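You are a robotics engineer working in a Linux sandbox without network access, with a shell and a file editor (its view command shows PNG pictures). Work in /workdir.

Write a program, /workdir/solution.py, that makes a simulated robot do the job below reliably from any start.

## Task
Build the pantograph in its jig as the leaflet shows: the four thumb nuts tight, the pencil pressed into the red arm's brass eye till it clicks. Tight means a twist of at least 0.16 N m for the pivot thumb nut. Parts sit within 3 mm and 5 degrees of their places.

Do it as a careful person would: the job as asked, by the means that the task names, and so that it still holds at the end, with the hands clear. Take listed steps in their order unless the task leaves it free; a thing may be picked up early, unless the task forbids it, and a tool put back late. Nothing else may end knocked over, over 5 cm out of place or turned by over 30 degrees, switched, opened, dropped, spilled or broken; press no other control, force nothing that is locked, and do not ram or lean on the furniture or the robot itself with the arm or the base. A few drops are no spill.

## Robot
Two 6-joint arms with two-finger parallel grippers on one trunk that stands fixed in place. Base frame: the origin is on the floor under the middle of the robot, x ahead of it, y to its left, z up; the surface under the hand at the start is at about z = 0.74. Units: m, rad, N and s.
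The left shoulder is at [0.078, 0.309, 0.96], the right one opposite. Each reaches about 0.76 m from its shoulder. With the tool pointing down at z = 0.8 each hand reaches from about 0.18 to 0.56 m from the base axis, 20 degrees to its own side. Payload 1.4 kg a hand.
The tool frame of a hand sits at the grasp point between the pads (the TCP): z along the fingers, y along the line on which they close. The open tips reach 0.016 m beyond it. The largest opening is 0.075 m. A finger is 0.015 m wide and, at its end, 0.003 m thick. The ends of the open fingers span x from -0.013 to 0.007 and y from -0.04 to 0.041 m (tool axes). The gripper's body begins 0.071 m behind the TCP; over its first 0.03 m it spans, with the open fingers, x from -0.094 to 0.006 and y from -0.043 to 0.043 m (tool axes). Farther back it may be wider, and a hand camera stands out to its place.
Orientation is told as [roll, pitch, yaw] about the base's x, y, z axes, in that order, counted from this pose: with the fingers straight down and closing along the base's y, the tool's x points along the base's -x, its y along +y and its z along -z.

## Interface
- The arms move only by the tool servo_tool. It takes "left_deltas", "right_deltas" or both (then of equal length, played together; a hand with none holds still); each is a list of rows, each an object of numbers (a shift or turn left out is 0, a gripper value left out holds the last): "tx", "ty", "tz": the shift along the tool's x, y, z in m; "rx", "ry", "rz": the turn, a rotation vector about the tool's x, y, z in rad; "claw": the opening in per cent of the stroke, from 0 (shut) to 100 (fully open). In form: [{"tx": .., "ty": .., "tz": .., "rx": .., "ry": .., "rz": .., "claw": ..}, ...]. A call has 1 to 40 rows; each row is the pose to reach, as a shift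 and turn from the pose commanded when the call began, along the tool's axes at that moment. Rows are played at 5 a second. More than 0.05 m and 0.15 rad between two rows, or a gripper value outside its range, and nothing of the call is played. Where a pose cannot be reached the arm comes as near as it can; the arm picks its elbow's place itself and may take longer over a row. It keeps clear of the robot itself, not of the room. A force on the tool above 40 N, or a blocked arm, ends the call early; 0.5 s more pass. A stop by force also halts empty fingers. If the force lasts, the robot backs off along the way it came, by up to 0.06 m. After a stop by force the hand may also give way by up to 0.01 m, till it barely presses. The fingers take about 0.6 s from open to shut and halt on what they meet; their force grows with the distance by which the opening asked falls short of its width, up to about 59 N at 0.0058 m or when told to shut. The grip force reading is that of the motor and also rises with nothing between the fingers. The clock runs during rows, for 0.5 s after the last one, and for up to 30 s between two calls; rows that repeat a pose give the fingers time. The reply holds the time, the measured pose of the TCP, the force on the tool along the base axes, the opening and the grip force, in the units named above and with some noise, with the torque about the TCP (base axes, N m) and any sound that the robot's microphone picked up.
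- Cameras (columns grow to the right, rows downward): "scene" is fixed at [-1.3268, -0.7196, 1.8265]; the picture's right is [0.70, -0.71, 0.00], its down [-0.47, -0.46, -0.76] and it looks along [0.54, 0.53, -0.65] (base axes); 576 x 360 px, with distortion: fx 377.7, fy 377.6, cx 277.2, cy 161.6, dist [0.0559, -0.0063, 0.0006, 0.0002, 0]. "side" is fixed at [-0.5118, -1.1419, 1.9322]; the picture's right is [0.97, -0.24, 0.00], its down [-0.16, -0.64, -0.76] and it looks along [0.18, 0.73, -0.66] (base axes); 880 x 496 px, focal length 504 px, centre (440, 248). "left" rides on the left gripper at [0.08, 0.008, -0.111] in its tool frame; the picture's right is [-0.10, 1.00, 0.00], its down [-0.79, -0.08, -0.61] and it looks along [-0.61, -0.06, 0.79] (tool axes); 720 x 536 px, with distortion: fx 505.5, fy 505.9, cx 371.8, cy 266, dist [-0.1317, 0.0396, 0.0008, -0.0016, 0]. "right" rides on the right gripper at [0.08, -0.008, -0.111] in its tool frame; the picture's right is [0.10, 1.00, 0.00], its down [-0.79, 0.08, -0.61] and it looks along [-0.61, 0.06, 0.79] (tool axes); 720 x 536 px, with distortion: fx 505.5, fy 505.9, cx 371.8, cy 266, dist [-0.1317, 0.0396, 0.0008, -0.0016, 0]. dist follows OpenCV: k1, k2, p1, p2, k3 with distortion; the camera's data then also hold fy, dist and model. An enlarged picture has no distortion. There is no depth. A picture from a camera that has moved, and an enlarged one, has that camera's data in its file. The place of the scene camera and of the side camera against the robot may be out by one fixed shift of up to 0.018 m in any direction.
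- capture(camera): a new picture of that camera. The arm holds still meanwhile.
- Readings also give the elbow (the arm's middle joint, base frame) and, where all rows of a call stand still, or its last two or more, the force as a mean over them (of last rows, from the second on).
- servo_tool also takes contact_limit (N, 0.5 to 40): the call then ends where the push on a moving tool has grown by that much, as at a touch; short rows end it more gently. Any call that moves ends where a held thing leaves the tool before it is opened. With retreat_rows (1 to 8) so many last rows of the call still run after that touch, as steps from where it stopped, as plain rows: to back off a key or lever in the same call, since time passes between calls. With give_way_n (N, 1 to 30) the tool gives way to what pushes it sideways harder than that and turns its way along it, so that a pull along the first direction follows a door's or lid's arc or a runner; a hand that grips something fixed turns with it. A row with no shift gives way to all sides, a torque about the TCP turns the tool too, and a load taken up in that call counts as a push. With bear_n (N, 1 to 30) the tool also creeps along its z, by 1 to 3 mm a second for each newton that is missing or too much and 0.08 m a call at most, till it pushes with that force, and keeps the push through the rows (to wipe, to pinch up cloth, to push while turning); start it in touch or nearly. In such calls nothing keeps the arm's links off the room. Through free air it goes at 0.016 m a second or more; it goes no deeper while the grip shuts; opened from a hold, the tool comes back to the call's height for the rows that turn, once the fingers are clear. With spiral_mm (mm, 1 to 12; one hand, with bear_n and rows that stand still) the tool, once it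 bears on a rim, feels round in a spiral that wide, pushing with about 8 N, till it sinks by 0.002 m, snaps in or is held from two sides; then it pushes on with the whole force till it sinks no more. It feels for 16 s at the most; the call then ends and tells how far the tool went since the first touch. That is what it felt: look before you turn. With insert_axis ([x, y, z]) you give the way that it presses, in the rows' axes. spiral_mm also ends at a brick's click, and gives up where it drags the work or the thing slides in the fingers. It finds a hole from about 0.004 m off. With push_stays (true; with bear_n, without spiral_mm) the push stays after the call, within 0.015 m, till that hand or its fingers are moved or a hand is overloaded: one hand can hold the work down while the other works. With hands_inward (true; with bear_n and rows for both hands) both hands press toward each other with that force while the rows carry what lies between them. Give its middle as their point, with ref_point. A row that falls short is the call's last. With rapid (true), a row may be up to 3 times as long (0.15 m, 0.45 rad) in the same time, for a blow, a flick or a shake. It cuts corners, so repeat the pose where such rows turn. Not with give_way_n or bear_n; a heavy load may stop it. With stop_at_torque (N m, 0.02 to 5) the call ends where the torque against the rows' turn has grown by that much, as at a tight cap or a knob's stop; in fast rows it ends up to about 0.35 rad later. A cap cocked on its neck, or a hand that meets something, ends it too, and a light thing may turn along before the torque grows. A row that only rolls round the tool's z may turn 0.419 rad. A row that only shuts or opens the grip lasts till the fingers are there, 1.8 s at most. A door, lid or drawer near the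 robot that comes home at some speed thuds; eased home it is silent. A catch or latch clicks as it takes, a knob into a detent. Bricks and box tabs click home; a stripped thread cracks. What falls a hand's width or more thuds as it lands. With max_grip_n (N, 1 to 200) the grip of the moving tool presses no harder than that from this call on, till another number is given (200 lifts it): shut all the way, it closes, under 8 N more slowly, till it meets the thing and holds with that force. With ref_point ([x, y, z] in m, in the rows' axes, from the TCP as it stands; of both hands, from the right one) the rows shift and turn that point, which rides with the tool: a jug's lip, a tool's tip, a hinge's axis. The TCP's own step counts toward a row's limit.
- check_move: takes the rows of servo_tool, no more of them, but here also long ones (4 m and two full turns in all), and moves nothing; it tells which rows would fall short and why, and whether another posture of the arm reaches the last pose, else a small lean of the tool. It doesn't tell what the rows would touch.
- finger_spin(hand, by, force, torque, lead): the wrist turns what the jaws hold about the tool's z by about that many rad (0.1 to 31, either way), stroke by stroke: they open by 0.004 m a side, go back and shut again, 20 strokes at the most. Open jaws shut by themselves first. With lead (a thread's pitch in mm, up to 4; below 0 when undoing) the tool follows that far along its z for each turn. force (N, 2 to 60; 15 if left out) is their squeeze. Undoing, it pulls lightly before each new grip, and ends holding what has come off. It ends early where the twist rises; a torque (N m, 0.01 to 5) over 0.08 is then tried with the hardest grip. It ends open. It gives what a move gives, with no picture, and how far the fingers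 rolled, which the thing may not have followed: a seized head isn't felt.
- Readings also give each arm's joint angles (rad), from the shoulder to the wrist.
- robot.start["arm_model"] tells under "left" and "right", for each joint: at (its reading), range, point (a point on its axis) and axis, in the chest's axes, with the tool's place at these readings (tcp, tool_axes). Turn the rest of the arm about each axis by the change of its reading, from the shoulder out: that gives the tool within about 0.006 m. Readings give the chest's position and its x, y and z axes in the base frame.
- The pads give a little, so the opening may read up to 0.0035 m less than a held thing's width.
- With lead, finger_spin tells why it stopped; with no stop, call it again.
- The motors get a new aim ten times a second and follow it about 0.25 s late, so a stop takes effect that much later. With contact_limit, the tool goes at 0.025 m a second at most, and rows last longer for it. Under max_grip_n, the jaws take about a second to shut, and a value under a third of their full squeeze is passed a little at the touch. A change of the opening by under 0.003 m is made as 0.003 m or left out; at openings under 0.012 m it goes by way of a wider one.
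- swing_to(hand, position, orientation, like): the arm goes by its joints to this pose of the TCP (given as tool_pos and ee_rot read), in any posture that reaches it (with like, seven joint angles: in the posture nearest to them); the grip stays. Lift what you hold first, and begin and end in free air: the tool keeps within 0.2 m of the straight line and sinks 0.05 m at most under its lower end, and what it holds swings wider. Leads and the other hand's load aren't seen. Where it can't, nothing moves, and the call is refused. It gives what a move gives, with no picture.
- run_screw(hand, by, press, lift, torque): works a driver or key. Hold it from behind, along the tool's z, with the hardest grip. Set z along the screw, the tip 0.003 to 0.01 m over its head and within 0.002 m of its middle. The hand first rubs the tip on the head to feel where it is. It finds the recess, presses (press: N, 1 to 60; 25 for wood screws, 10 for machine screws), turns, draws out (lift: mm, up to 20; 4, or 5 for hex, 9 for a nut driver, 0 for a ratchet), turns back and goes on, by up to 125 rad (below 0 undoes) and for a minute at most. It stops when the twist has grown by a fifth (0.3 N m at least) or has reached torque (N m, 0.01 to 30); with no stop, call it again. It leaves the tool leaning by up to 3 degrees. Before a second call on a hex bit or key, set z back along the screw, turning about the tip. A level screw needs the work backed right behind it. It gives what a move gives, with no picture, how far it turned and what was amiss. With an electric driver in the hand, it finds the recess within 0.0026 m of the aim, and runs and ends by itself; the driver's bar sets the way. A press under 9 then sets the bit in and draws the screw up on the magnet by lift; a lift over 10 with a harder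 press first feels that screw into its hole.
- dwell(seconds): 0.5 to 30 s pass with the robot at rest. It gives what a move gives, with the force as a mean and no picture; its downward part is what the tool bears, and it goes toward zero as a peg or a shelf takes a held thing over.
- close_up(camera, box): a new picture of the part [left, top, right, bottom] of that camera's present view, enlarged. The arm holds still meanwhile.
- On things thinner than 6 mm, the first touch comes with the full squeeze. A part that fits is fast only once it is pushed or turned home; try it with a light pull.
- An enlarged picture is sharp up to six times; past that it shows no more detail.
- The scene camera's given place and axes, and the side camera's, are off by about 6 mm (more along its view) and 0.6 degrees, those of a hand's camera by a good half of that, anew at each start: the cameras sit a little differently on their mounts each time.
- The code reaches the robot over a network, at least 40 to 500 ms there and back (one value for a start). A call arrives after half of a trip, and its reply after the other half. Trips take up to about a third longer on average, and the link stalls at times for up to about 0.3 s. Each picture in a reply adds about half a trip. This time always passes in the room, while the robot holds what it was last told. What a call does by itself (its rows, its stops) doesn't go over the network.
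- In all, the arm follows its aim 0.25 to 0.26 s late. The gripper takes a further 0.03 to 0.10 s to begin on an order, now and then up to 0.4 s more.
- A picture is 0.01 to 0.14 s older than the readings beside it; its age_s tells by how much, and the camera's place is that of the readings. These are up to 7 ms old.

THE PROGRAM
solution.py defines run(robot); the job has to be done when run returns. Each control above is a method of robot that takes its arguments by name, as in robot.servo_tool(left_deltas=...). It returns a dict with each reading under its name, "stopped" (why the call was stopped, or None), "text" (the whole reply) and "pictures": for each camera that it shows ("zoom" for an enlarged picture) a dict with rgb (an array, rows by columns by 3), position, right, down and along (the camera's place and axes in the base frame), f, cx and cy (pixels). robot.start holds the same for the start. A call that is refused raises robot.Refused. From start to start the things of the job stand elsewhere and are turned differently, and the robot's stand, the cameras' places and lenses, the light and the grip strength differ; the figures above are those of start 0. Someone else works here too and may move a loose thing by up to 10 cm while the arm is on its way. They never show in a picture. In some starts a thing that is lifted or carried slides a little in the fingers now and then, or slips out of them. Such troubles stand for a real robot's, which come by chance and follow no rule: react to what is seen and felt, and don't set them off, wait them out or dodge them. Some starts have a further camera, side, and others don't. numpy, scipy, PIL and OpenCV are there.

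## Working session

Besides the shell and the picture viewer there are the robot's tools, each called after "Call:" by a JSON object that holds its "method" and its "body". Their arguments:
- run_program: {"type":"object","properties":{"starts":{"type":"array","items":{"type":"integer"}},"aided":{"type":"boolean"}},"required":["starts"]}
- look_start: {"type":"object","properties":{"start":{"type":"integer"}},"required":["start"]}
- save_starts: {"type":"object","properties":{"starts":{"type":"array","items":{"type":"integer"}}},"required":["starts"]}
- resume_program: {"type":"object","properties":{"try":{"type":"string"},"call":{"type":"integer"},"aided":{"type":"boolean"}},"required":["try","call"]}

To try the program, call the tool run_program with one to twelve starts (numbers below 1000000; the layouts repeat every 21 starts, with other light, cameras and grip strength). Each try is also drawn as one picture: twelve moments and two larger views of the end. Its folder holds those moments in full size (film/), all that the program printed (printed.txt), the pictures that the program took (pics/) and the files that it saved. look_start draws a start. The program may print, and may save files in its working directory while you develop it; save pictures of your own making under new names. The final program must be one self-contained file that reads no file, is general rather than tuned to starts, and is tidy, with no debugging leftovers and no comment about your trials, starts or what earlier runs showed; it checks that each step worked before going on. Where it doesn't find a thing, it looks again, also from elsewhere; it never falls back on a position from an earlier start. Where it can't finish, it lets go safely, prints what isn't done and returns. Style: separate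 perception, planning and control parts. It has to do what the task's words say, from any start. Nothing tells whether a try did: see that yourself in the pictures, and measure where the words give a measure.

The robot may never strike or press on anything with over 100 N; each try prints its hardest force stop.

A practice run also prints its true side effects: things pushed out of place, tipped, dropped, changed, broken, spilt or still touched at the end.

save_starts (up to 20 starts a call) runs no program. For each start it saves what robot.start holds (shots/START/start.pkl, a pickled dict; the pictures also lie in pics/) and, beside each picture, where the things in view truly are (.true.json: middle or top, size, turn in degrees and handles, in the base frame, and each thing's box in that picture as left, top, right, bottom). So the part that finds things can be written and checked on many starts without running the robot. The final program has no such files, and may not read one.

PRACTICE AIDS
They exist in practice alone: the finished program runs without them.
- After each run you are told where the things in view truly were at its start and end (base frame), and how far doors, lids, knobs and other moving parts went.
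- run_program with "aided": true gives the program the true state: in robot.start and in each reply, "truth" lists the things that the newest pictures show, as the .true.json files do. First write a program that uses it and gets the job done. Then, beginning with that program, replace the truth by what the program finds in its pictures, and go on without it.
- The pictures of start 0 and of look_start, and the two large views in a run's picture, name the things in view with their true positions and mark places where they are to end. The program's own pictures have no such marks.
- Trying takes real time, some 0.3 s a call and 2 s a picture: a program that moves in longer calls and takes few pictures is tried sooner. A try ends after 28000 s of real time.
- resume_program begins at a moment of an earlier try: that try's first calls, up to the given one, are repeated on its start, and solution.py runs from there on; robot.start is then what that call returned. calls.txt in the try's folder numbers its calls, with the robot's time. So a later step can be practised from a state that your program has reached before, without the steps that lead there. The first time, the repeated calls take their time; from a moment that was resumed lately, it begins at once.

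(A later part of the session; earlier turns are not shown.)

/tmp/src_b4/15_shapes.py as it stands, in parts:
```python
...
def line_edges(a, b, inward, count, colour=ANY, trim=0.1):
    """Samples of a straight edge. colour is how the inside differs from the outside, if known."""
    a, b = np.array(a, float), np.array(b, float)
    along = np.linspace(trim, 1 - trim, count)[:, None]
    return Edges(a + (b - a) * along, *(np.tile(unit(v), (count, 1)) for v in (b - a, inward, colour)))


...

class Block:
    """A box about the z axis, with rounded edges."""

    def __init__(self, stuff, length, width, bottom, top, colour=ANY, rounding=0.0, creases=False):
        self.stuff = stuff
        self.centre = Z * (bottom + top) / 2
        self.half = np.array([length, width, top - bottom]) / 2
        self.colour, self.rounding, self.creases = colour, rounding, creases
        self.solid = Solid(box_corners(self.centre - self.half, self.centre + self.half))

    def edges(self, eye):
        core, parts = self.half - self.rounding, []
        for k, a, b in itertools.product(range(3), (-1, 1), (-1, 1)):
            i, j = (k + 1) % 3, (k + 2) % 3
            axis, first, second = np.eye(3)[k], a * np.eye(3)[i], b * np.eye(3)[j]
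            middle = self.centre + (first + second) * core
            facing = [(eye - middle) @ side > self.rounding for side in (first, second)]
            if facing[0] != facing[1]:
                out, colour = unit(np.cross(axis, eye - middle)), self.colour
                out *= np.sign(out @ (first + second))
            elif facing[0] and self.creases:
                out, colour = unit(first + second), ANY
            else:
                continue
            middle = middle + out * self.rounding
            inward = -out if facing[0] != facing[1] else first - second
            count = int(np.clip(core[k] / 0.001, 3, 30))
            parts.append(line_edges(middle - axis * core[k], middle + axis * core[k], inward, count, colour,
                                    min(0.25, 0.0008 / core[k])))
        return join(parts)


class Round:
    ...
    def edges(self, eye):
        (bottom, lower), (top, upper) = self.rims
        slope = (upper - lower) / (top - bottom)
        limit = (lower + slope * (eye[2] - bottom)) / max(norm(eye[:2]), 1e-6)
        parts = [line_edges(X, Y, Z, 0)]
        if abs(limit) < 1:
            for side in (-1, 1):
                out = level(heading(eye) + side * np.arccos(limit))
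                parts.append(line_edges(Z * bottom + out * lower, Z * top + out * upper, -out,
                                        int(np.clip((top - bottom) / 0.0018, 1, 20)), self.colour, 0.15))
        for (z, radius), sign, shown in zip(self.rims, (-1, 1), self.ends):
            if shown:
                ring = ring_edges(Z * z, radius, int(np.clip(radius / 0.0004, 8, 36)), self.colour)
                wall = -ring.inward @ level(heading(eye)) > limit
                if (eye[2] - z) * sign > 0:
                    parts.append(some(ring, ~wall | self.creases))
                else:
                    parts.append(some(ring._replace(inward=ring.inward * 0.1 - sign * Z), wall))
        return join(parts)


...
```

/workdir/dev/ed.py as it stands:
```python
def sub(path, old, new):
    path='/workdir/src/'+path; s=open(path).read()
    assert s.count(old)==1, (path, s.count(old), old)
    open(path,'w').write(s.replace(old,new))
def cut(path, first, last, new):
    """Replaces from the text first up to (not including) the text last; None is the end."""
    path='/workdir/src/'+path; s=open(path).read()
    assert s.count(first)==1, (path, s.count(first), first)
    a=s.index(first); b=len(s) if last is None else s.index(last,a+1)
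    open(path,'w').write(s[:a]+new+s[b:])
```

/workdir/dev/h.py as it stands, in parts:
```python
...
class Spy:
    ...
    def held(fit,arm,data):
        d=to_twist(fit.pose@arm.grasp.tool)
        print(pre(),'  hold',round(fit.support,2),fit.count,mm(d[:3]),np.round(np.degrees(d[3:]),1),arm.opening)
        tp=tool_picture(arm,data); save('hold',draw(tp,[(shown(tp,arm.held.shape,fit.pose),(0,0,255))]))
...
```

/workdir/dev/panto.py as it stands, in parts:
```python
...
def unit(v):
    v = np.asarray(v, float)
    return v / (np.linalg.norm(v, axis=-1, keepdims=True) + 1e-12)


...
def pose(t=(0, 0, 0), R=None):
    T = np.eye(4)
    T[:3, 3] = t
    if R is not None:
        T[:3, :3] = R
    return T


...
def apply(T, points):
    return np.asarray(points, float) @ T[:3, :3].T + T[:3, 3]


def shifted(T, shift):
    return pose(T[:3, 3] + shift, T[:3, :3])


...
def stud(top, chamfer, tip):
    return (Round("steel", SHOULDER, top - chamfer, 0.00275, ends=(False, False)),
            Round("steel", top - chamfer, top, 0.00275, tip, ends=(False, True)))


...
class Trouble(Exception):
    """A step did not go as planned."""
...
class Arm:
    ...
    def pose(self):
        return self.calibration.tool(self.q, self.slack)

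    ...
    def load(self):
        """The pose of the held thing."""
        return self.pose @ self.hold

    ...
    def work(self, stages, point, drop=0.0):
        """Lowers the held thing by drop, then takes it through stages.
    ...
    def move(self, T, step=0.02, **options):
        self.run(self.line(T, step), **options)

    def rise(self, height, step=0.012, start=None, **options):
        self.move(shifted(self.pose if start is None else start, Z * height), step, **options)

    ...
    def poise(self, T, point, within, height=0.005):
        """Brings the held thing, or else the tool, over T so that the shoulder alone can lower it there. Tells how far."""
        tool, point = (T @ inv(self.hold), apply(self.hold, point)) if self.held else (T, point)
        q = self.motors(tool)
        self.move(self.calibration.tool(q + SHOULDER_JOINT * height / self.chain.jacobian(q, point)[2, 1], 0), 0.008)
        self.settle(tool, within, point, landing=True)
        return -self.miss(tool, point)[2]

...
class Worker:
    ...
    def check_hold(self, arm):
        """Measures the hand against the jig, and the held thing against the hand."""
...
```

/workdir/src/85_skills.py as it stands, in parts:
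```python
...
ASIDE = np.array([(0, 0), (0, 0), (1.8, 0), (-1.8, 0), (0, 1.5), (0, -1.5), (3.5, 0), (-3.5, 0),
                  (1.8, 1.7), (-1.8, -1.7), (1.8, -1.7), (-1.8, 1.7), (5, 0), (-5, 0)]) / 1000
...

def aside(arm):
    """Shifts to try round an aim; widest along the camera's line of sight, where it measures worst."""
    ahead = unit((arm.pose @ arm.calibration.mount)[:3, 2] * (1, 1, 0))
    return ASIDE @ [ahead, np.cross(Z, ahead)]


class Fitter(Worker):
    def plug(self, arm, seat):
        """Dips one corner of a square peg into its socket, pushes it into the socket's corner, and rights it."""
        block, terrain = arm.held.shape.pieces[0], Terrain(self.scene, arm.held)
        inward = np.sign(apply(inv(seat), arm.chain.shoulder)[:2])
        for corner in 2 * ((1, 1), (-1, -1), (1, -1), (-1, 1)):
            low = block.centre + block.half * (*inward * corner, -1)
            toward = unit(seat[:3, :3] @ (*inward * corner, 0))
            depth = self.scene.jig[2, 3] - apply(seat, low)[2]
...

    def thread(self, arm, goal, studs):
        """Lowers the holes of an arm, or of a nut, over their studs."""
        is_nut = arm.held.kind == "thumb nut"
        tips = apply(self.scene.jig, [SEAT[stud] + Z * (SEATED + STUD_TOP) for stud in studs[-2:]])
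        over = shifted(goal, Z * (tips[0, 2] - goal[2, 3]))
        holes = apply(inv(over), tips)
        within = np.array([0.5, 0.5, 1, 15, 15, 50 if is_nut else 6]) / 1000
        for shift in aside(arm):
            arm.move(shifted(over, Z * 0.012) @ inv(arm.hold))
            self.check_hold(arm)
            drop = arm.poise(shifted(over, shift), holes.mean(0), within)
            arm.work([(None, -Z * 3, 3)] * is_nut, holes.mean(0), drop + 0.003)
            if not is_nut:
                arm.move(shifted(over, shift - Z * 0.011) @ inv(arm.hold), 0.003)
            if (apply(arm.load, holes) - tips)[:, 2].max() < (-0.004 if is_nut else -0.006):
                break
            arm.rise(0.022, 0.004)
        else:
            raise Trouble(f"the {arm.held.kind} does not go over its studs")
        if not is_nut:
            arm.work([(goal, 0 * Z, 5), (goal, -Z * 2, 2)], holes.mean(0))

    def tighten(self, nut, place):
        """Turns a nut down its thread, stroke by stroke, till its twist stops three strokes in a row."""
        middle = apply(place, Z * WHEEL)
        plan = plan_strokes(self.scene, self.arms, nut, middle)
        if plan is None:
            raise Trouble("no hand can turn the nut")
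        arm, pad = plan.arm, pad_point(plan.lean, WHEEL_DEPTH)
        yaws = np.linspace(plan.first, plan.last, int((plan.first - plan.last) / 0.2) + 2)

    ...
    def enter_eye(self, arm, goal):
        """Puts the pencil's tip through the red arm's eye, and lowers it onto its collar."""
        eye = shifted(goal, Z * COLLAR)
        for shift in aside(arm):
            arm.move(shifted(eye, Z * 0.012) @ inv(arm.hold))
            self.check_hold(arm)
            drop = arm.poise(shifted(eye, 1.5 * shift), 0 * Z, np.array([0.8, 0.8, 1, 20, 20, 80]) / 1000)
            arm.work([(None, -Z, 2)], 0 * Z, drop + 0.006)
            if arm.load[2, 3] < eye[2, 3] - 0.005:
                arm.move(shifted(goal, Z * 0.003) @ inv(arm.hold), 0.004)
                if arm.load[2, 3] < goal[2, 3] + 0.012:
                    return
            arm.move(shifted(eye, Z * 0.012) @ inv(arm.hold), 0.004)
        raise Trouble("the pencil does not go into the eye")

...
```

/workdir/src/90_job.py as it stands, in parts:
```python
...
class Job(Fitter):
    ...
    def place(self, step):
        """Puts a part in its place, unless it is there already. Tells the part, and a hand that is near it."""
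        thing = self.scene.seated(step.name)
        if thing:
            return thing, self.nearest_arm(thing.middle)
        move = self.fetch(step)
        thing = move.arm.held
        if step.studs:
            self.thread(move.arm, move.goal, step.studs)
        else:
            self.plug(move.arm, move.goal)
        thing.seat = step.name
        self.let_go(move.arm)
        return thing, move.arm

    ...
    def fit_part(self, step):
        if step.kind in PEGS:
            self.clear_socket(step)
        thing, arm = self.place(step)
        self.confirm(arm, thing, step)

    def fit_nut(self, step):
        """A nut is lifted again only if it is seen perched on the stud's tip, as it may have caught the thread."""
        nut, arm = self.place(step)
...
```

```bash
cd /workdir && cat src/10_geometry.py src/25_robot.py src/30_vision.py src/35_jig.py src/45_calibration.py
```

```text
import contextlib
import copy
import functools
import itertools
from collections import Counter, namedtuple

import cv2
import numpy as np
from scipy.spatial import ConvexHull
from scipy.spatial.transform import Rotation

# ----------------------------------------------------------------------------
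# Geometry. Poses are 4 x 4 matrices, twists are (shift, turn) in a pose's own axes.
# ----------------------------------------------------------------------------

X, Y, Z = np.eye(3)
DOWN = np.diag([-1.0, 1.0, -1.0])


def unit(v):
    v = np.asarray(v, float)
    return v / (np.linalg.norm(v, axis=-1, keepdims=True) + 1e-12)


def norm(v):
    return float(np.linalg.norm(v))


def wrap(angle, period=2 * np.pi):
    return (angle + period / 2) % period - period / 2


def rot(vector):
    return cv2.Rodrigues(np.asarray(vector, float))[0]


def rotvec(R):
    return Rotation.from_matrix(R).as_rotvec()


def rx(a):
    c, s = np.cos(a), np.sin(a)
    return np.array([[1, 0, 0], [0, c, -s], [0, s, c]])


def ry(a):
    c, s = np.cos(a), np.sin(a)
    return np.array([[c, 0, s], [0, 1, 0], [-s, 0, c]])


def rz(a):
    c, s = np.cos(a), np.sin(a)
    return np.array([[c, -s, 0], [s, c, 0], [0, 0, 1]])


def pose(t=(0, 0, 0), R=None):
    T = np.eye(4)
    T[:3, 3] = t
    if R is not None:
        T[:3, :3] = R
    return T


def inv(T):
    return pose(-T[:3, :3].T @ T[:3, 3], T[:3, :3].T)


def apply(T, points):
    return np.asarray(points, float) @ T[:3, :3].T + T[:3, 3]


def shifted(T, shift):
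    return pose(T[:3, 3] + shift, T[:3, :3])


def turned(T, vector, about):
    """T turned by a rotation vector about a point, both in the outer frame."""
    R = rot(vector)
    return pose(about + R @ (T[:3, 3] - about), R @ T[:3, :3])


def between(start, end, share):
    turn = rotvec(end[:3, :3] @ start[:3, :3].T)
    return pose(start[:3, 3] + (end - start)[:3, 3] * share, rot(turn * share) @ start[:3, :3])


def from_twist(twist):
    return pose(twist[:3], rot(twist[3:]))


def to_twist(T):
    return np.r_[T[:3, 3], rotvec(T[:3, :3])]


def adjoint(T):
    """Carries twists from T's own axes to the outer frame."""
    R = T[:3, :3]
    return np.block([[R, np.cross(T[:3, 3], R.T).T], [np.zeros((3, 3)), R]])


def spread(shift, turn):
    """Covariance of a twist from its standard deviations."""
    return np.diag(np.r_[np.ones(3) * shift, np.ones(3) * turn] ** 2)


def heading(v):
    return float(np.arctan2(v[1], v[0]))


def level(angle):
    return np.array([np.cos(angle), np.sin(angle), 0.0])


def angle_between(a, b):
    return float(np.arccos(np.clip(unit(a) @ unit(b), -1, 1)))


def box_corners(low, high):
    return np.array(list(itertools.product(*zip(low, high))), float)


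class Solid:
    """A convex body, as its corners and its faces: inside, normals @ point < offsets."""

    def __init__(self, corners):
        self.corners = np.array(corners, float)
        planes = np.unique(np.round(ConvexHull(self.corners).equations, 7), axis=0)
        self.normals, self.offsets = planes[:, :3], -planes[:, 3]
        self.middle = self.corners.mean(0)
        self.radius = np.linalg.norm(self.corners - self.middle, axis=1).max()

    def at(self, T):
        other = object.__new__(Solid)
        other.corners, other.middle, other.radius = apply(T, self.corners), apply(T, self.middle), self.radius
        other.normals = self.normals @ T[:3, :3].T
        other.offsets = self.offsets + other.normals @ T[:3, 3]
        return other

    def distance(self, points):
        """How far points lie outside at least; negative inside."""
        return (points @ self.normals.T - self.offsets).max(-1)

    def hides(self, points, eye, grow=0.0):
        """Whether the body lies between each point and the eye."""
        room = self.offsets + grow - points @ self.normals.T
        rate = (eye - points) @ self.normals.T
        share = room / np.where(abs(rate) < 1e-12, 1e-12, rate)
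        enter = np.where(rate <= -1e-12, share, 0).max(-1)
        leave = np.where(rate > -1e-12, share, 1).min(-1)
        return enter < leave
# ----------------------------------------------------------------------------
# The robot: its gripper's shape and its arms' kinematics
# ----------------------------------------------------------------------------

STROKE = 0.075
FINGER_PIECES = [np.array(points) / 1000 for points in (
    [(7.3, 0, 12.8), (7.3, 2.2, 12.8), (-7, 0, 15), (-7, 3, 15), (7.5, 0, -16), (7.5, 7, -16),
     (-31, 0, -16), (-31, 6, -16)],
    [(7.5, 0, -16), (7.5, 7, -16), (-31, 0, -16), (-31, 6, -16), (8, 0, -71), (8, 24, -71), (8, 24, -55),
     (-66, 0, -50), (-66, 8, -50), (-94, 0, -66), (-94, 12, -66)])]
FINGER_SOLIDS = {side: [Solid(piece * (1, side, 1)) for piece in FINGER_PIECES] for side in (-1, 1)}
PALM = Solid(box_corners((-0.096, -0.048, -0.105), (0.010, 0.048, -0.068)))
RAIL = Solid(box_corners((-0.02, -0.075, -0.09), (0.011, 0.075, -0.066)))
WRIST = Solid(box_corners((-0.085, -0.04, -0.21), (-0.005, 0.04, -0.105)))
CAMERA_BODY = Solid(box_corners((-0.016, -0.02, -0.022), (0.008, 0.02, 0.003))).at(pose((0.08, 0, -0.111), ry(-0.657)))
HAND_OUTLINE = np.vstack([skin(PALM, 0.03), skin(RAIL, 0.03), skin(WRIST, 0.04), skin(CAMERA_BODY, 0.03),
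                          box_corners((0, -0.045, -0.03), (0, 0.045, 0.015))])

HARD_RANGE = np.array([[-2.58, 3.01], [-1.53, 2.05], [0.45, 3.05], [-1.53, 1.53], [0.04, 3.1], [-2.05, 2.05]])
JOINT_RANGE = HARD_RANGE + np.outer([0.03, 0.05, 0.08, 0.04, 0.04, 0.04], [1, -1])
LINKS = np.array([(0.02, 0, 0), (0, 0, 0.264), (-0.06, 0, 0.245), (0, 0, 0.074), (0, 0, 0), (0.044, 0, 0.1663)])
LINK_MASSES = ((1, 1.4, (0, 0, 0.13)), (2, 1.0, (-0.05, 0, 0.12)), (3, 0.45, (0, 0, 0.05)),
               (4, 0.4, (0, 0, 0)), (5, 0.8, (0, 0, 0.07)))


def fingers(opening):
    return [solid.at(pose(Y * side * opening / 2)) for side in (-1, 1) for solid in FINGER_SOLIDS[side]]


def finger_edges(opening):
    """The fingers' outer front edges and their ends, in the tool's frame."""
    parts = []
    for side in (-1, 1):
        tip, knee, bend, root = (np.array([(7.25, 1.57, 12.8), (7.3, 6.8, -16.4), (7.5, 7.2, -16.4), (7.55, 23.3, -54.9)])
                                 / 1000 + Y * opening / 2) * (1, side, 1)
        parts += [line_edges(tip, knee, -side * Y, 14, DARK, 0.08), line_edges(bend, root, -side * Y, 14, DARK, 0.12),
                  line_edges(tip, tip - side * Y * 0.002, -Z, 3, DARK, 0.3)]
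    return join(parts)


def tool_turn(yaw, lean):
    """Fingers down, then leaning ahead by lean with the camera behind and low, then turned by yaw."""
    return rz(yaw) @ ry(-lean) @ DOWN


class Chain:
    """An arm's six joints, as the motors' readings have them."""

    def __init__(self, side, shoulder):
        self.side, self.shoulder = side, np.array(shoulder, float)
        self.axes = np.array([Z * side, Y, Y, Y, X * side, Z * side])

    def frames(self, q):
        s, T, frames = self.side, pose(self.shoulder), []
        for R, link in zip((rz(s * q[0]), ry(q[1]), ry(q[2]), ry(q[3]), rx(s * (q[4] - np.pi / 2)), rz(s * q[5])), LINKS):
            frames.append(pose(T[:3, 3], T[:3, :3] @ R))
            T = pose(apply(frames[-1], link), frames[-1][:3, :3])
        return np.array(frames + [T])

    def tool(self, q):
        return self.frames(q)[6]

    def jacobian(self, q, point=(0, 0, 0)):
        """How a point of the tool shifts and turns with each joint, in the base's axes."""
        frames = self.frames(q)
        axes = np.einsum("jab,jb->ja", frames[:6, :3, :3], self.axes)
        return np.vstack([np.cross(axes, apply(frames[6], point) - frames[:6, :3, 3]).T, axes.T])

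    def weight(self, q):
        """The torque of the arm's own weight on each joint."""
        frames = self.frames(q)
        axes = np.einsum("jab,jb->ja", frames[:6, :3, :3], self.axes)
        torque = np.zeros(6)
        for link, mass, centre in LINK_MASSES:
            arm = apply(frames[link], centre) - frames[:6, :3, 3]
            torque += 9.81 * mass * (arm[:, 0] * axes[:, 1] - arm[:, 1] * axes[:, 0]) * (np.arange(6) <= link)
        return torque

    def body_room(self, q):
        """How far the hand is from the plate and the foot on which the arm stands."""
        x, y, z = (apply(self.tool(q), HAND_OUTLINE) - self.shoulder).T
        plate = np.maximum.reduce([x - 0.12, -self.side * y - 0.148, abs(z + 0.1265) - 0.0075])
        return min(plate.min(), np.maximum(np.hypot(x, y) - 0.05, z - 0.051).min())

    def joints(self, T):
        """Joint angles for tool poses. A pose out of reach gives a straight elbow."""
        R = T[..., :3, :3]
        wrist = T[..., :3, 3] - R @ LINKS[5] - self.shoulder
        azimuth = np.arctan2(wrist[..., 1], wrist[..., 0])
        c, s = np.cos(azimuth)[..., None], np.sin(azimuth)[..., None]
        out, across, up = c * R[..., 0, :] + s * R[..., 1, :], c * R[..., 1, :] - s * R[..., 0, :], R[..., 2, :]
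        pitch = np.arctan2(out[..., 2], up[..., 2]) % (2 * np.pi)
        c, s = np.cos(pitch)[..., None], np.sin(pitch)[..., None]
        first, last = c * out - s * up, s * out + c * up
        roll, spin = np.arctan2(-across[..., 2], last[..., 2]), np.arctan2(-first[..., 1], first[..., 0])
        r = np.hypot(wrist[..., 0], wrist[..., 1]) - LINKS[0, 0] - LINKS[3, 2] * np.sin(pitch)
        z = wrist[..., 2] - LINKS[3, 2] * np.cos(pitch)
        upper, lower = LINKS[1, 2], norm(LINKS[2])
        bend = np.arccos(np.clip((r * r + z * z - upper ** 2 - lower ** 2) / (2 * upper * lower), -1, 1))
        shoulder = np.arctan2(r, z) - np.arctan2(lower * np.sin(bend), upper + lower * np.cos(bend))
        elbow = bend + np.arctan2(-LINKS[2, 0], LINKS[2, 2])
        return np.stack([self.side * azimuth, shoulder, elbow, pitch - shoulder - elbow,
                         self.side * roll + np.pi / 2, self.side * spin], -1)


def joint_room(q):
    """How far the joints are from their nearest limit."""
    return np.minimum(q - JOINT_RANGE[:, 0], JOINT_RANGE[:, 1] - q).min(-1)
# ----------------------------------------------------------------------------
# Perception: pictures, and the fitting of edge models to them
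# ----------------------------------------------------------------------------

class Fit(namedtuple("Fit", "pose information support count")):
    @property
    def merit(self):
        return self.support * self.count ** 0.5


def reported_pose(data):
    u, _, vt = np.linalg.svd(np.stack([data["right"], data["down"], data["along"]], 1))
    return pose(data["position"], u @ vt)


class Picture:
    """One picture, with its lens, its camera's pose and what hides parts of it."""

    def __init__(self, data, camera):
        self.rgb, self.pose = np.asarray(data["rgb"]), camera
        self.height, self.width = self.rgb.shape[:2]
        self.f = np.array([data["f"], data.get("fy", data["f"])])
        self.centre = np.array([data["cx"], data["cy"]]) - 0.5
        self.dist = np.array(data.get("dist", np.zeros(5)), float)
        self.smooth = cv2.GaussianBlur(self.rgb.astype(np.float32), (0, 0), 0.8)
        self.hidden = np.zeros((self.height, self.width), np.uint8)
        self.blockers = []

    @property
    def eye(self):
        return self.pose[:3, 3]

    def project(self, points):
        p = (np.asarray(points, float) - self.eye) @ self.pose[:3, :3]
        xy = p[..., :2] / np.maximum(p[..., 2:], 1e-3)
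        x, y = xy[..., 0], xy[..., 1]
        r2 = np.minimum(x * x + y * y, 1.5)
        k1, k2, p1, p2, k3 = self.dist
        gain = 1 + r2 * (k1 + r2 * (k2 + r2 * k3))
        near = r2 < 1.5
        bent = np.stack([x * gain + near * (2 * p1 * x * y + p2 * (r2 + 2 * x * x)),
                         y * gain + near * (2 * p2 * x * y + p1 * (r2 + 2 * y * y))], -1)
        return self.centre + self.f * bent

    def rays(self, pixels):
        K = np.array([[self.f[0], 0, self.centre[0]], [0, self.f[1], self.centre[1]], [0, 0, 1]])
        xy = cv2.undistortPointsIter(np.array(pixels, float).reshape(-1, 1, 2), K, self.dist,
                                     None, None, (3, 30, 1e-8)).reshape(-1, 2)
        return unit(np.c_[xy, np.ones(len(xy))]) @ self.pose[:3, :3].T

    def on_level(self, pixels, z):
        rays = self.rays(pixels)
        return self.eye + rays * ((z - self.eye[2]) / np.minimum(rays[:, 2], -1e-3))[:, None]

    def nearest(self, pixel, point, firmness):
        """What a pixel shows nearest to a point, where a change of height counts firmness times as much."""
        ray = self.rays(pixel)[0]
        weighted = ray * (1, 1, firmness ** 2)
        return self.eye + ray * ((point - self.eye) @ weighted) / (ray @ weighted)

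    def scale(self, point):
        """Pixels per metre at a point."""
        return self.f[0] / max((point - self.eye) @ self.pose[:3, 2], 0.02)

    def shows(self, pixels, border=2):
        at = np.round(np.clip(pixels, -9, 9999)).astype(int)
        u, v = at[..., 0], at[..., 1]
        inside = (u >= border) & (v >= border) & (u < self.width - border) & (v < self.height - border)
        return inside & (self.hidden[np.clip(v, 0, self.height - 1), np.clip(u, 0, self.width - 1)] == 0)

    def sees(self, points):
        seen = self.shows(self.project(points))
        for solid in self.blockers:
            seen &= ~solid.hides(points, self.eye, -0.0003)
        return seen

    def sample(self, image, pixels):
        at = np.asarray(pixels, np.float32).reshape(len(pixels), -1, 2)
        found = cv2.remap(image, at[..., 0], at[..., 1], cv2.INTER_LINEAR, borderMode=cv2.BORDER_REPLICATE)
        return found.reshape(np.shape(pixels)[:-1] + image.shape[2:])

    def colours(self, pixels):
        return self.sample(self.smooth, pixels)

    def paint(self, mask, points, grow=0):
        """Fills the convex outline of some points in a mask."""
        ahead = (points - self.eye) @ self.pose[:3, 2] > 0.005
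        if ahead.sum() >= 3:
            outline = cv2.convexHull(np.clip(self.project(points[ahead]), -4000, 4000).astype(np.float32))
            outline = np.round(outline * 4).astype(np.int32)
            cv2.fillConvexPoly(mask, outline, 1, shift=2)
            if grow >= 1:
                cv2.polylines(mask, [outline], True, 1, int(2 * grow), shift=2)
        return mask

    def without(self, solids=(), grow=3, blockers=()):
        """A copy in which the outlines of some solids are hidden, and all that lies behind the blockers."""
        other = copy.copy(self)
        other.hidden, other.blockers = self.hidden.copy(), self.blockers + list(blockers)
        for solid in solids:
            other.paint(other.hidden, solid.corners, grow)
        return other


def seek_edges(picture, edges, T, reach):
    """Looks across each model edge for the picture's edge, up to reach pixels away."""
    edges = some(edges, picture.sees(apply(T, edges.point)))
    placed = moved(edges, T)
    at = picture.project(placed.point)
    along = unit(picture.project(placed.point + placed.tangent * 1e-4) - at)
    normal = np.c_[-along[:, 1], along[:, 0]]
    inward = picture.project(placed.point + placed.inward * 1e-4) - at
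    normal *= np.where((normal * inward).sum(1) < 0, -1, 1)[:, None]
    keep = picture.shows(at + 2 * normal) & picture.shows(at - 2 * normal)
    if not keep.any():
        return np.zeros((0, 3)), np.zeros((0, 2)), np.zeros((0, 2)), np.zeros(0)
    at, normal, along, colour = at[keep], normal[keep], along[keep], edges.colour[keep]
    steps = np.arange(-reach - 2, reach + 2.01, 0.5)
    track = at[:, None] + normal[:, None] * steps[:, None]
    values = sum(picture.colours(track + k * along[:, None]) for k in (-1, 0, 1)) / 3
    slope = np.gradient(values, 0.5, axis=1) / np.sqrt(values.mean(2, keepdims=True) + 10)
    strength = np.where(colour.any(1)[:, None], np.einsum("nsc,nc->ns", slope, colour), np.linalg.norm(slope, axis=2))
    strength *= picture.shows(track, 0)
    peak = np.zeros(strength.shape, bool)
    peak[:, 2:-2] = (strength[:, 2:-2] >= strength[:, 1:-3]) & (strength[:, 2:-2] > strength[:, 3:-1])
    merit = np.sqrt(np.maximum(strength, 0)) * peak * np.exp(-0.6 * (steps / reach) ** 2)
    best, rows = merit.argmax(1), np.arange(len(at))
    top = strength[rows, best] * peak[rows, best]
    mass = np.maximum(strength - 0.6 * top[:, None], 0) * (abs(steps - steps[best, None]) <= 1.5)
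    offset = (mass * steps).sum(1) / (mass.sum(1) + 1e-9)
    return edges.point[keep], at + normal * offset[:, None], normal, np.clip((top - 0.15) / 0.35, 0, 1)


def balanced_share(met, normals):
    """The share of edge points that are met. Those of a rare direction count more, as they alone fix a slide."""
    rarity = (normals @ np.linalg.inv(normals.T @ normals + 5 * np.eye(2)) * normals).sum(1)
    return float(np.average(met, weights=rarity))


def fit_edges(views, T, covariance, reaches, prior=None, noise=0.5, swell=0.0001):
    """Fits one pose to views: pairs of a picture and a model that maps the eye to its visible edges.

    All edges may seem to lie too far in or out together, by about swell.
    """
    prior = T if prior is None else prior
    stiffness = np.linalg.inv(covariance)
    for reach in reaches:
        found = [seek_edges(picture, model(apply(inv(T), picture.eye)), T, reach) for picture, model in views]
        count = sum(len(f[0]) for f in found)
        if count < 6:
            return Fit(prior, np.zeros((6, 6)), 0.0, count)
        for tolerance in (0.6, 0.35, 0.25):
            rows, misses, weights, swellings = [], [], [], []
            for (picture, _), (points, pixels, normal, weight) in zip(views, found):
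                at = picture.project(apply(T, points) + np.vstack([0 * X, T[:3, :3].T * 1e-5])[:, None])
                slope = ((at[1:] - at[0]) * normal).sum(2).T / 1e-5
                rows.append(np.c_[slope, np.cross(points, slope)])
                misses.append(((pixels - at[0]) * normal).sum(1))
                weights.append(weight)
                swellings.append(np.linalg.norm(slope, axis=1) * swell)
            J, miss, weight, swelling = map(np.concatenate, (rows, misses, weights, swellings))
            limit = max(reach * tolerance, 0.5)
            trust = weight / (1 + (miss / limit) ** 2) ** 2 / max(noise, reach / 4) ** 2
            shared = trust * swelling
            weighted = J.T * trust - np.outer(J.T @ shared, shared) / (1 + shared @ swelling)
            information = weighted @ J
            step = np.linalg.solve(information + stiffness, weighted @ miss - stiffness @ to_twist(inv(prior) @ T))
            T = T @ from_twist(step)
    met = (weight > 0.3) & (abs(miss - J @ step) < max(1.0, reach / 2.2))
    return Fit(T, information, balanced_share(met, np.vstack([normal for _, _, normal, _ in found])), count)


def narrowing(first, last=2):
    """Search reaches from first down to last pixels."""
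    last = float(np.clip(last, 2, 20))
    first = float(np.clip(first, last, 50))
    return [int(round(r)) for r in np.geomspace(first, last, 2 + int(np.log(first / last) / 0.45))]

WOOD = (1, 0.3, 0)


def jig_edges(taken=()):
    parts = [line_edges(a, b, BOARD.mean(0) - (a + b) / 2, int(norm(b - a) / 0.009), WOOD, 0.02)
             for a, b in zip(BOARD, np.roll(BOARD, -1, 0))]
    parts += [outline_edges(square(SEAT[s], 0.0184), 6, DARK) for s in POST_SEATS if s not in taken]
    parts += [ring_edges(screw, 0.005, 12, DARK) for screw in SCREWS]
    parts.append(ring_edges(SEAT["pencil"], 0.0058, 14, DARK))
    if "anchor" not in taken:
        parts.append(outline_edges(square(SEAT["anchor"], 0.0325), 8, DARK))
    return join(parts)


def dark_spots(picture):
    """Pixels of small dark spots that lie in light wood."""
    red = picture.smooth[..., 0]
    around = cv2.morphologyEx(red, cv2.MORPH_CLOSE, np.ones((45, 45), np.uint8))
    count, labels, stats, centres = cv2.connectedComponentsWithStats((red < 0.76 * around).astype(np.uint8))
    spots = []
    for (_, _, w, h, area), centre in zip(stats[1:], centres[1:]):
        place = picture.on_level(centre, TABLE + JIG_THICKNESS)[0]
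        size = area / picture.scale(place) ** 2
        if not 1.5e-5 < size < 1.5e-3 or max(w, h) > 3.5 * min(w, h):
            continue
        a = np.arange(16) * np.pi / 8
        ring = picture.colours(centre + (0.8 * np.array([w, h]) + 3) * np.c_[np.cos(a), np.sin(a)])
        wood = (ring[:, 0] > 1.15 * ring[:, 2]) & (ring[:, 1] > 0.68 * ring[:, 0]) & (ring[:, 0] > ring[:, 1])
        if wood.mean() > 0.55:
            spots.append(centre)
    return np.array(spots).reshape(-1, 2)


def detect_jig(picture):
    """Finds the jig without a guess: its pose as this picture's camera pose has it, or None."""
    spots = dark_spots(picture)
    if len(spots) < 3:
        return None
    marks = np.vstack([list(SEAT.values()), SCREWS])
    seen = picture.on_level(spots, TABLE + JIG_THICKNESS) @ [1, 1j, 0]
    known = marks @ [1, 1j, 0]
    guesses = {}
    for i, j in itertools.combinations(range(len(seen)), 2):
        for k, m in itertools.permutations(range(len(known)), 2):
            turn = (seen[j] - seen[i]) / (known[m] - known[k])
            if abs(abs(turn) - 1) > 0.22 or abs(np.angle(turn)) > 0.9:
                continue
            gaps = abs(seen[:, None] - (seen[i] + (known - known[k]) * turn))
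            pairs = tuple((int(s), n) for n, s in enumerate(gaps.argmin(0)) if gaps[s, n] < 0.018)
            if len(pairs) >= 3:
                origin = seen[i] - known[k] * turn
                guesses[pairs] = pose((origin.real, origin.imag, TABLE + JIG_THICKNESS), rz(np.angle(turn)))
    edges, best = jig_edges(), None
    for pairs in sorted(guesses, key=len, reverse=True)[:10]:
        T, (s, n) = guesses[pairs], np.array(pairs).T
        for _ in range(4):
            at = picture.project(apply(T, marks[n]))
            J = np.stack([(picture.project(apply(T @ from_twist(d * 1e-5), marks[n])) - at).ravel() / 1e-5
                          for d in np.eye(6)], 1)
            miss = spots[s] - at
            trust = np.repeat(1 / (9 + 0.2 * (miss ** 2).sum(1)), 2)
            stiffness = np.linalg.inv(spread(0.04, 0.06))
            T = T @ from_twist(np.linalg.solve(J.T @ (J * trust[:, None]) + stiffness, J.T @ (trust * miss.ravel())
                                               - stiffness @ to_twist(inv(guesses[pairs]) @ T)))
        fit = fit_edges([(picture, lambda eye: edges)], T, spread(0.03, 0.08), (12, 8, 5, 3, 2))
        if fit.support > 0.6 and fit.count > 60 and (best is None or fit.support > best.support):
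            best = fit
        if best and best.support > 0.85:
            break
    return best

# ----------------------------------------------------------------------------
# Perception: where a hand truly is. A Kalman filter learns from the pictures how each
# arm differs from its readings.
# ----------------------------------------------------------------------------

PLAY = np.array([3.7, 1, 1, 1, 2, 1.4]) / 1000
WORK_POINT = np.array([0.42, 0, 0.8])


class Calibration:
    """Joint offsets, flex under weight, gear play, base and camera poses, and a local remainder."""
    OFFSET, FLEX, SLACK, BASE, CAMERA, LOCAL = (slice(6 * k, 6 * k + 6) for k in range(6))
    LOCAL_SPREAD = spread(0.0015, 0.0025)

    def __init__(self, chain, mount):
        self.chain, self.mount = chain, mount
        self.x = np.zeros(36)
        self.x[self.FLEX] = np.array([0, 0.6, 0.3, 3, 3, 0]) / 1000
        self.x[self.SLACK] = np.array([3.7, 0.9, 0, 0, 2, 1.4]) / 1000
        self.P = np.diag(np.r_[15, 25, 25, 55, 40, 55, 0.1, 0.6, 1.5, 4, 4, 0.1, 0.8, 0.5, 0.5, 0.7, 0.7, 0.5,
                               40, 40, 8, 7, 7, 50, 3, 3, 3, 6, 6, 6, np.zeros(6)] ** 2) / 1e6
        self.P[self.LOCAL, self.LOCAL] = self.LOCAL_SPREAD
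        self.last = self.last_fix = None

    def base(self, x):
        return pose(WORK_POINT) @ from_twist(x[self.BASE]) @ pose(-WORK_POINT)

    def tool(self, q, slack, x=None, weight=None):
        x = self.x if x is None else x
        weight = self.chain.weight(q) if weight is None else weight
        T = self.base(x) @ self.chain.tool(q + x[self.OFFSET] + x[self.FLEX] * weight + x[self.SLACK] * slack)
        return pose(T[:3, 3] + x[self.LOCAL][:3], rot(x[self.LOCAL][3:]) @ T[:3, :3])

    def camera(self, q, slack, x=None, weight=None):
        x = self.x if x is None else x
        return self.tool(q, slack, x, weight) @ self.mount @ from_twist(x[self.CAMERA])

    def motors(self, T):
        """The readings at which the tool stands at T, with the gear play centred; T may hold many poses."""
        x, T = self.x, np.array(T)
        T[..., :3, 3] -= x[self.LOCAL][:3]
        T[..., :3, :3] = rot(-x[self.LOCAL][3:]) @ T[..., :3, :3]
        q = self.chain.joints(inv(self.base(x)) @ T) - x[self.OFFSET]
        if q.ndim > 1:
            return q - x[self.FLEX] * (0, 10, 5.5, 0.4, 0, 0)
        return q - x[self.FLEX] * self.chain.weight(q - x[self.FLEX] * self.chain.weight(q))

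    def drift(self, q):
        """Forgets the local remainder by as much as the hand has moved."""
        T = self.chain.tool(q)
        step = to_twist(inv(T if self.last is None else self.last) @ T)
        keep = np.exp(-0.03 - (norm(step[:3]) + 0.15 * norm(step[3:])) / 0.4)
        self.last = T
        scale = np.ones(36)
        scale[self.LOCAL] = keep
        self.x, self.P = self.x * scale, self.P * np.outer(scale, scale)
        self.P[self.LOCAL, self.LOCAL] += (1 - keep ** 2) * self.LOCAL_SPREAD

    def sensitivity(self, q, slack, body):
        """How a body's apparent pose, in its own axes, changes with each parameter."""
        weight = self.chain.weight(q)
        seen = inv(self.camera(q, slack, self.x, weight)) @ body
        columns = [inv(body) @ self.camera(q, slack, self.x + 1e-6 * d, weight) @ seen for d in np.eye(36)]
        return -1e6 * np.array([(T[0, 3], T[1, 3], T[2, 3], T[2, 1], T[0, 2], T[1, 0]) for T in columns]).T

    def doubt(self, H):
        return H @ self.P @ H.T

    def learn(self, H, covariance, miss, information):
        """Takes in a fit that was made with the prior covariance and ended miss away from the prior."""
        stiffness = np.linalg.inv(covariance)
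        gain = self.P @ H.T @ stiffness
        self.x = self.x + gain @ miss
        self.P = self.P - gain @ (covariance - np.linalg.inv(stiffness + information)) @ gain.T
        self.P = (self.P + self.P.T) / 2

    def observe(self, H, miss, noise):
        gain = self.P @ H.T @ np.linalg.inv(self.doubt(H) + noise)
        self.x, self.P = self.x + gain @ miss, self.P - gain @ H @ self.P
        self.P = (self.P + self.P.T) / 2
```

```bash
cd /workdir && cat dev/nz2.py; python dev/nz2.py '050*' | tail -90
```

```text
import re,glob,sys,numpy as np
sys.path.insert(0,'/workdir/dev'); from panto import SEAT
for f in sorted(sum((glob.glob(f'/workdir/runs/{g}/printed.txt') for g in sys.argv[1:]),[])):
    step=None; seq=[]; jy=0
    for l in open(f):
        m=re.search(r'prepared .*? yaw (\S+)',l)
        if m: jy=float(m.group(1))
        m=re.search(r'STEP (.*)',l)
        if m: step=m.group(1); seq=[]
        if step and step.endswith('nut'):
            m=re.search(r'pick thumb nut \S+ (\w+) (\w+).*-> \[.*?\] (L\d+) y(\S+)',l)
            if m: seq=[m.group(1)[0]+m.group(3)+'y'+m.group(4)]; yaw=np.radians(float(m.group(4))-jy)
            m=re.search(r' hold \S+ \d+ \[(.*?)\] \[(.*?)\]',l)
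            if m: h=m.group(1).split(); 
            m=re.search(r' work \[(.*?)\] tilt (\S+) \[(.*?)\]',l)
            if m and seq:
                p=np.array(m.group(1).split(),float)-1000*SEAT[step.split()[0]]
                a=p[0]*np.cos(yaw)+p[1]*np.sin(yaw); b=-p[0]*np.sin(yaw)+p[1]*np.cos(yaw)
                seq.append(f"({a:+.1f},{b:+.1f},{p[2]:.0f})")
            m=re.search(r'seated thumb nut (\S+) \d+ \[(.*?)\]',l)
            if m and seq: print(f.split('/')[-2][-2:],step[:3],' '.join(seq),'ok' if float(m.group(1))>0.6 else 'BAD'); seq=[]
70 far rL28y34 (-1.1,-0.1,31) ok
70 lef rL20y49 (-1.6,-0.1,34) (-1.4,-0.3,35) (+1.9,-0.0,35) (-3.1,+0.1,34) (-1.4,+1.2,36) (-0.5,-1.5,36) (+0.9,-0.3,31) ok
70 rig rL0y34 (+0.4,-0.0,32) ok
70 tra rL28y49 (-0.5,-0.1,37) (-1.9,-0.2,36) (+1.4,-0.3,31) ok
71 far lL41y-14 (-0.4,+0.2,38) (+0.0,+0.3,37) (+2.1,-0.2,38) (-2.7,-0.4,37) (-2.0,+1.4,31) ok
71 lef lL20y-14 (-1.1,-0.2,36) (-0.9,-0.2,36) (+1.0,-0.1,31) ok
71 rig rL50y31 (-1.6,-0.6,32) ok
71 tra lL10y-29 (-0.8,-0.0,36) (-0.4,-0.0,36) (+0.1,-0.3,36) (-3.5,+0.1,36) (-0.9,+1.1,36) (-1.1,-1.3,36) (+2.0,-0.3,30) ok
72 far rL28y28 (-0.4,-0.1,32) ok
72 lef rL20y43 (-0.2,+0.0,36) (-1.0,+0.2,36) (+1.1,+0.0,36) (-2.6,-0.1,35) (-1.0,+1.6,36) (-1.6,-1.0,36) (+2.4,-0.0,30) ok
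72 rig rL0y28 (-0.6,-0.1,31) ok
72 tra rL10y58 (-0.2,-0.0,36) (-0.7,-0.3,36) (+1.8,+0.0,35) (-2.8,+0.3,35) (-1.6,+1.5,36) (-1.4,-0.9,35) (+1.7,+0.4,34) ok
73 far lL41y-29 (-2.0,-0.9,31) ok
73 lef rL35y46 (-1.0,+0.1,30) ok
73 rig rL41y31 (-2.1,-0.1,32) ok
73 tra rL10y46 (-0.9,-0.1,37) (-0.8,-0.1,36) (+0.9,+0.1,36) (-2.9,-0.2,34) (-0.8,+1.2,34) BAD
74 far rL28y30 (-0.1,-0.8,38) (-1.5,-0.2,36) (+1.0,-0.0,31) ok
74 lef rL20y30 (-1.4,-0.6,36) (-1.1,-0.2,35) (+1.0,-0.2,29) ok
74 rig rL41y15 (-0.4,-0.2,37) (-2.6,-0.6,32) ok
74 tra rL41y45 (-0.7,-0.0,32) ok
75 far rL35y32 (-0.7,-1.0,36) (-0.9,-0.3,30) ok
75 lef rL28y47 (-1.0,+0.4,30) ok
75 rig rL10y32 (-0.5,-0.0,37) (-2.2,-0.3,34) BAD
75 tra rL50y47 (-1.6,+0.6,32) ok
75 rig rL28y32 (-0.7,-0.4,31) ok
76 far lL10y-13 (-1.0,-0.5,36) (-2.0,-0.4,35) (+1.0,-0.6,30) ok
76 lef lL10y2 (-0.6,-0.2,30) ok
76 rig lL20y-13 (+0.1,+0.0,35) (-0.2,+0.3,37) (+0.7,-0.3,32) ok
76 tra rL41y62 (-1.4,+0.1,35) (-2.2,+0.4,35) (+1.1,+0.5,35) (-3.2,-0.6,35) (-1.1,+2.1,37) (-2.3,-1.4,32) ok
78 far lL41y-18 (-1.7,+0.1,31) ok
78 lef lL41y-3 (-2.3,+0.1,32) ok
78 rig rL35y27 (-1.1,+0.3,31) ok
78 tra rL35y42 (-1.3,-0.1,30) ok
79 far lL35y-15 (-0.5,+0.5,32) ok
79 lef rL46y45 (-1.0,-0.5,37) (-1.0,-0.6,37) (+0.9,-0.5,32) ok
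79 rig rL20y30 (-1.2,+0.1,37) (-1.1,-0.0,37) (+0.6,+0.2,31) ok
79 tra rL20y45 (-1.6,+0.1,37) (-0.8,-0.0,37) (+0.8,+0.4,31) ok
80 far lL20y-1 (-1.3,+0.0,31) ok
80 lef lL0y14 (+0.4,-0.6,30) ok
80 rig lL35y-16 (-1.5,+0.0,32) ok
80 tra lL41y44 (-0.3,-0.0,32) ok
81 far lL35y-13 (-1.1,+0.2,31) ok
81 lef rL41y47 (-1.5,-0.2,31) ok
81 rig rL20y32 (+2.4,+0.4,36) (-1.8,-0.0,33) BAD
81 tra rL20y62 (-1.9,+0.4,36) (-1.2,+0.2,36) (-0.3,+0.7,28) ok
```

```bash
cd /workdir && cp -r src /tmp/src_050 && python - <<'EOF'
import sys; sys.path.insert(0,'/workdir/dev')
from ed import *
# 1 crash
sub('15_shapes.py','''class Block:
    """A box about''','''NO_EDGES = line_edges(X, Y, Z, 0)


class Block:
    """A box about''')
sub('15_shapes.py','core, parts = self.half - self.rounding, []','core, parts = self.half - self.rounding, [NO_EDGES]')
sub('15_shapes.py','parts = [line_edges(X, Y, Z, 0)]','parts = [NO_EDGES]')
# 2 nuts
cut('85_skills.py','def aside(arm):','class Fitter(Worker):','''def ahead_of(arm):
    """The level direction in which a hand's camera looks."""
    return unit((arm.pose @ arm.calibration.mount)[:3, 2] * (1, 1, 0))


def aside(arm):
    """Shifts to try round an aim; widest along the camera's line of sight, where it measures worst."""
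    return ASIDE @ [ahead_of(arm), np.cross(Z, ahead_of(arm))]


''')
cut('85_skills.py','    def thread(self, arm, goal, studs):','    def tighten(','''    def line_up(self, arm, entry):
        """Holds the load a little over the pose at which it enters its place, and measures it there."""
        arm.move(shifted(entry, Z * 0.012) @ inv(arm.hold))
        self.check_hold(arm)

    def thread(self, arm, goal, studs):
        """Lowers the holes of an arm over their studs."""
        tips = apply(self.scene.jig, [SEAT[stud] + Z * (SEATED + STUD_TOP) for stud in studs[-2:]])
        entry = shifted(goal, Z * (tips[0, 2] - goal[2, 3]))
        holes = apply(inv(entry), tips)
        for shift in aside(arm):
            self.line_up(arm, entry)
            drop = arm.poise(shifted(entry, shift), holes.mean(0), np.array([0.5, 0.5, 1, 15, 15, 6]) / 1000)
            arm.work([], holes.mean(0), drop + 0.003)
            arm.move(shifted(entry, shift - Z * 0.011) @ inv(arm.hold), 0.003)
            if (apply(arm.load, holes) - tips)[:, 2].max() < -0.006:
                arm.work([(goal, 0 * Z, 5), (goal, -Z * 2, 2)], holes.mean(0))
                return
            arm.rise(0.022, 0.004)
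        raise Trouble(f"the {arm.held.kind} does not go over its studs")

    def cap(self, arm, goal):
        """Sets a nut on its stud. Seen from steeply above, a held nut seems farther from the camera than it is."""
        entry = shifted(goal, Z * (SEATED + STUD_TOP - TOP))
        beyond = ahead_of(arm) * np.interp(-arm.pose[2, 0], (0, 0.17, 0.34, 0.66), (0.001, 0.002, 0.002, 0))
        for shift in aside(arm):
            self.line_up(arm, entry)
            drop = arm.poise(shifted(entry, shift + beyond), 0 * Z, np.array([0.5, 0.5, 1, 15, 15, 50]) / 1000)
            arm.work([(None, -Z * 3, 3)], 0 * Z, drop + 0.003)
            if arm.load[2, 3] < entry[2, 3] - 0.0028 and self.is_caught(arm):
                return
            arm.rise(0.022, 0.004)
        raise Trouble("the nut does not go over its stud")

    @staticmethod
    def is_caught(arm):
        """Nudges the held nut sideways. One that only rests on the stud's tip gives way."""
        start, way = arm.load, ahead_of(arm)
        arm.move(shifted(arm.pose, way * 0.012 + Z * 0.001), 0.004)
        if (arm.load - start)[:3, 3] @ way > 0.0065:
            return False
        arm.work([(start, 0 * Z, 3), (start, -Z * 3, 3)], 0 * Z)
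        return True

''')
sub('85_skills.py','''            arm.move(shifted(eye, Z * 0.012) @ inv(arm.hold))
            self.check_hold(arm)
            drop = arm.poise(shifted(eye, 1.5''','''            self.line_up(arm, eye)
            drop = arm.poise(shifted(eye, 1.5''')
sub('90_job.py','''        if step.studs:
            self.thread(move.arm, move.goal, step.studs)
        else:
            self.plug(move.arm, move.goal)
''','''        if step.kind in PEGS:
            self.plug(move.arm, move.goal)
        elif step.kind in BARS:
            self.thread(move.arm, move.goal, step.studs)
        else:
            self.cap(move.arm, move.goal)
''')
EOF
grep -n "L[0-9]* y\|STEP" runs/050_start73/printed.txt | tail -30; ls runs/050_start73/ck_*; grep -n "STEP.*nut" runs/050_start{75,81}/printed.txt
```

```text
87:[268 547s]  pick tracer post 0.74 left RELAY 14.0 0.028 rough [674  44 762] L47 y-56 -> False lying
90:[290 604s]  pick tracer post 0.6 right RELAY 9.4 0.018  [492  14 778] L20 y66 -> [416 -49 778] L20 y31 lying
94:[310 641s]  pick tracer post 0.67 right RELAY 9.0 0.018  [417 -51 779] L1 y32 -> [408 -60 779] L0 y61 lying
98:[331 686s]  pick tracer post 0.69 left final 6.0 0.006  [420 -38 778] L34 y59 -> [375  23 788] L58 y1 lying
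106:[352 715s] STEP yellow arm
115:[420 841s] STEP far
120:[428 848s] STEP left
124:[432 851s] STEP anchor
128:[436 854s] STEP yellow arm
130:[440 861s]  pick anchor arm 0.91 left final 5.2 0.018  [436 151 775] L20 y59 -> [521  91 790] L20 y-39 
139:[461 889s] STEP lower link
140:[463 893s]  pick link arm 0.82 left final 3.5 0.018  [442 416 768] L28 y16 -> [415   0 786] L28 y-39 
149:[481 919s] STEP red arm
150:[483 925s]  pick pencil arm 0.87 left RELAY 11.2 0.018  [510 393 771] L20 y16 -> [480  31 776] L20 y-19 
156:[499 957s]  pick pencil arm 0.72 right final 4.6 0.018  [480  30 778] L28 y-19 -> [515 -47 796] L28 y41 
164:[524 987s] STEP upper link
166:[528 996s]  pick link arm 0.77 left final 3.6 0.018  [470 341 769] L10 y16 -> [417  50 793] L10 y41 
175:[550 1023s] STEP far nut
176:[552 1029s]  pick thumb nut 0.77 left final 3.1 0.026  [ 344 -250  759] L40 y-60 -> [596  30 804] L41 y-29 
191:[679 1296s] STEP left nut
193:[683 1307s]  pick thumb nut 0.77 right final 3.0 0.026  [ 366 -382  759] L35 y-30 -> [488 112 805] L35 y46 
205:[762 1511s] STEP right nut
206:[766 1522s]  pick thumb nut 0.77 right final 3.4 0.026  [ 664 -149  758] L41 y-0 -> [491 -67 804] L41 y31 
216:[844 1715s] STEP tracer nut
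218:[846 1720s]  pick thumb nut 0.77 right final 3.7 0.026  [ 339 -152  758] L10 y1 -> [384  21 804] L10 y46 
241:[922 1819s] STEP tracer nut
250:[941 1858s] STEP tracer nut
260:[957 1891s] STEP tracer nut
268:[1021 2022s] STEP tracer nut
276:[1087 2160s] STEP tracer nut
runs/050_start73/ck_1021.pkl
runs/050_start73/ck_1087.pkl
runs/050_start73/ck_109.pkl
runs/050_start73/ck_138.pkl
runs/050_start73/ck_176.pkl
runs/050_start73/ck_206.pkl
runs/050_start73/ck_224.pkl
runs/050_start73/ck_240.pkl
runs/050_start73/ck_256.pkl
runs/050_start73/ck_352.pkl
runs/050_start73/ck_420.pkl
runs/050_start73/ck_428.pkl
runs/050_start73/ck_432.pkl
runs/050_start73/ck_436.pkl
runs/050_start73/ck_461.pkl
runs/050_start73/ck_481.pkl
runs/050_start73/ck_524.pkl
runs/050_start73/ck_53.pkl
runs/050_start73/ck_550.pkl
runs/050_start73/ck_679.pkl
runs/050_start73/ck_762.pkl
runs/050_start73/ck_81.pkl
runs/050_start73/ck_844.pkl
runs/050_start73/ck_922.pkl
runs/050_start73/ck_941.pkl
runs/050_start73/ck_957.pkl
runs/050_start75/printed.txt:110:[355 547s] STEP far nut
runs/050_start75/printed.txt:125:[494 836s] STEP left nut
runs/050_start75/printed.txt:137:[585 1052s] STEP right nut
runs/050_start75/printed.txt:155:[634 1122s] STEP right nut
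runs/050_start75/printed.txt:164:[651 1151s] STEP tracer nut
runs/050_start75/printed.txt:176:[736 1353s] STEP right nut
runs/050_start75/printed.txt:185:[751 1386s] STEP right nut
runs/050_start81/printed.txt:129:[489 828s] STEP far nut
runs/050_start81/printed.txt:142:[607 1074s] STEP left nut
runs/050_start81/printed.txt:155:[702 1297s] STEP right nut
runs/050_start81/printed.txt:173:[757 1371s] STEP right nut
runs/050_start81/printed.txt:182:[777 1403s] STEP tracer nut
runs/050_start81/printed.txt:199:[880 1627s] STEP right nut
runs/050_start81/printed.txt:208:[947 1810s] STEP right nut
runs/050_start81/printed.txt:215:[962 1895s] STEP right nut
runs/050_start81/printed.txt:223:[974 2000s] STEP right nut
```

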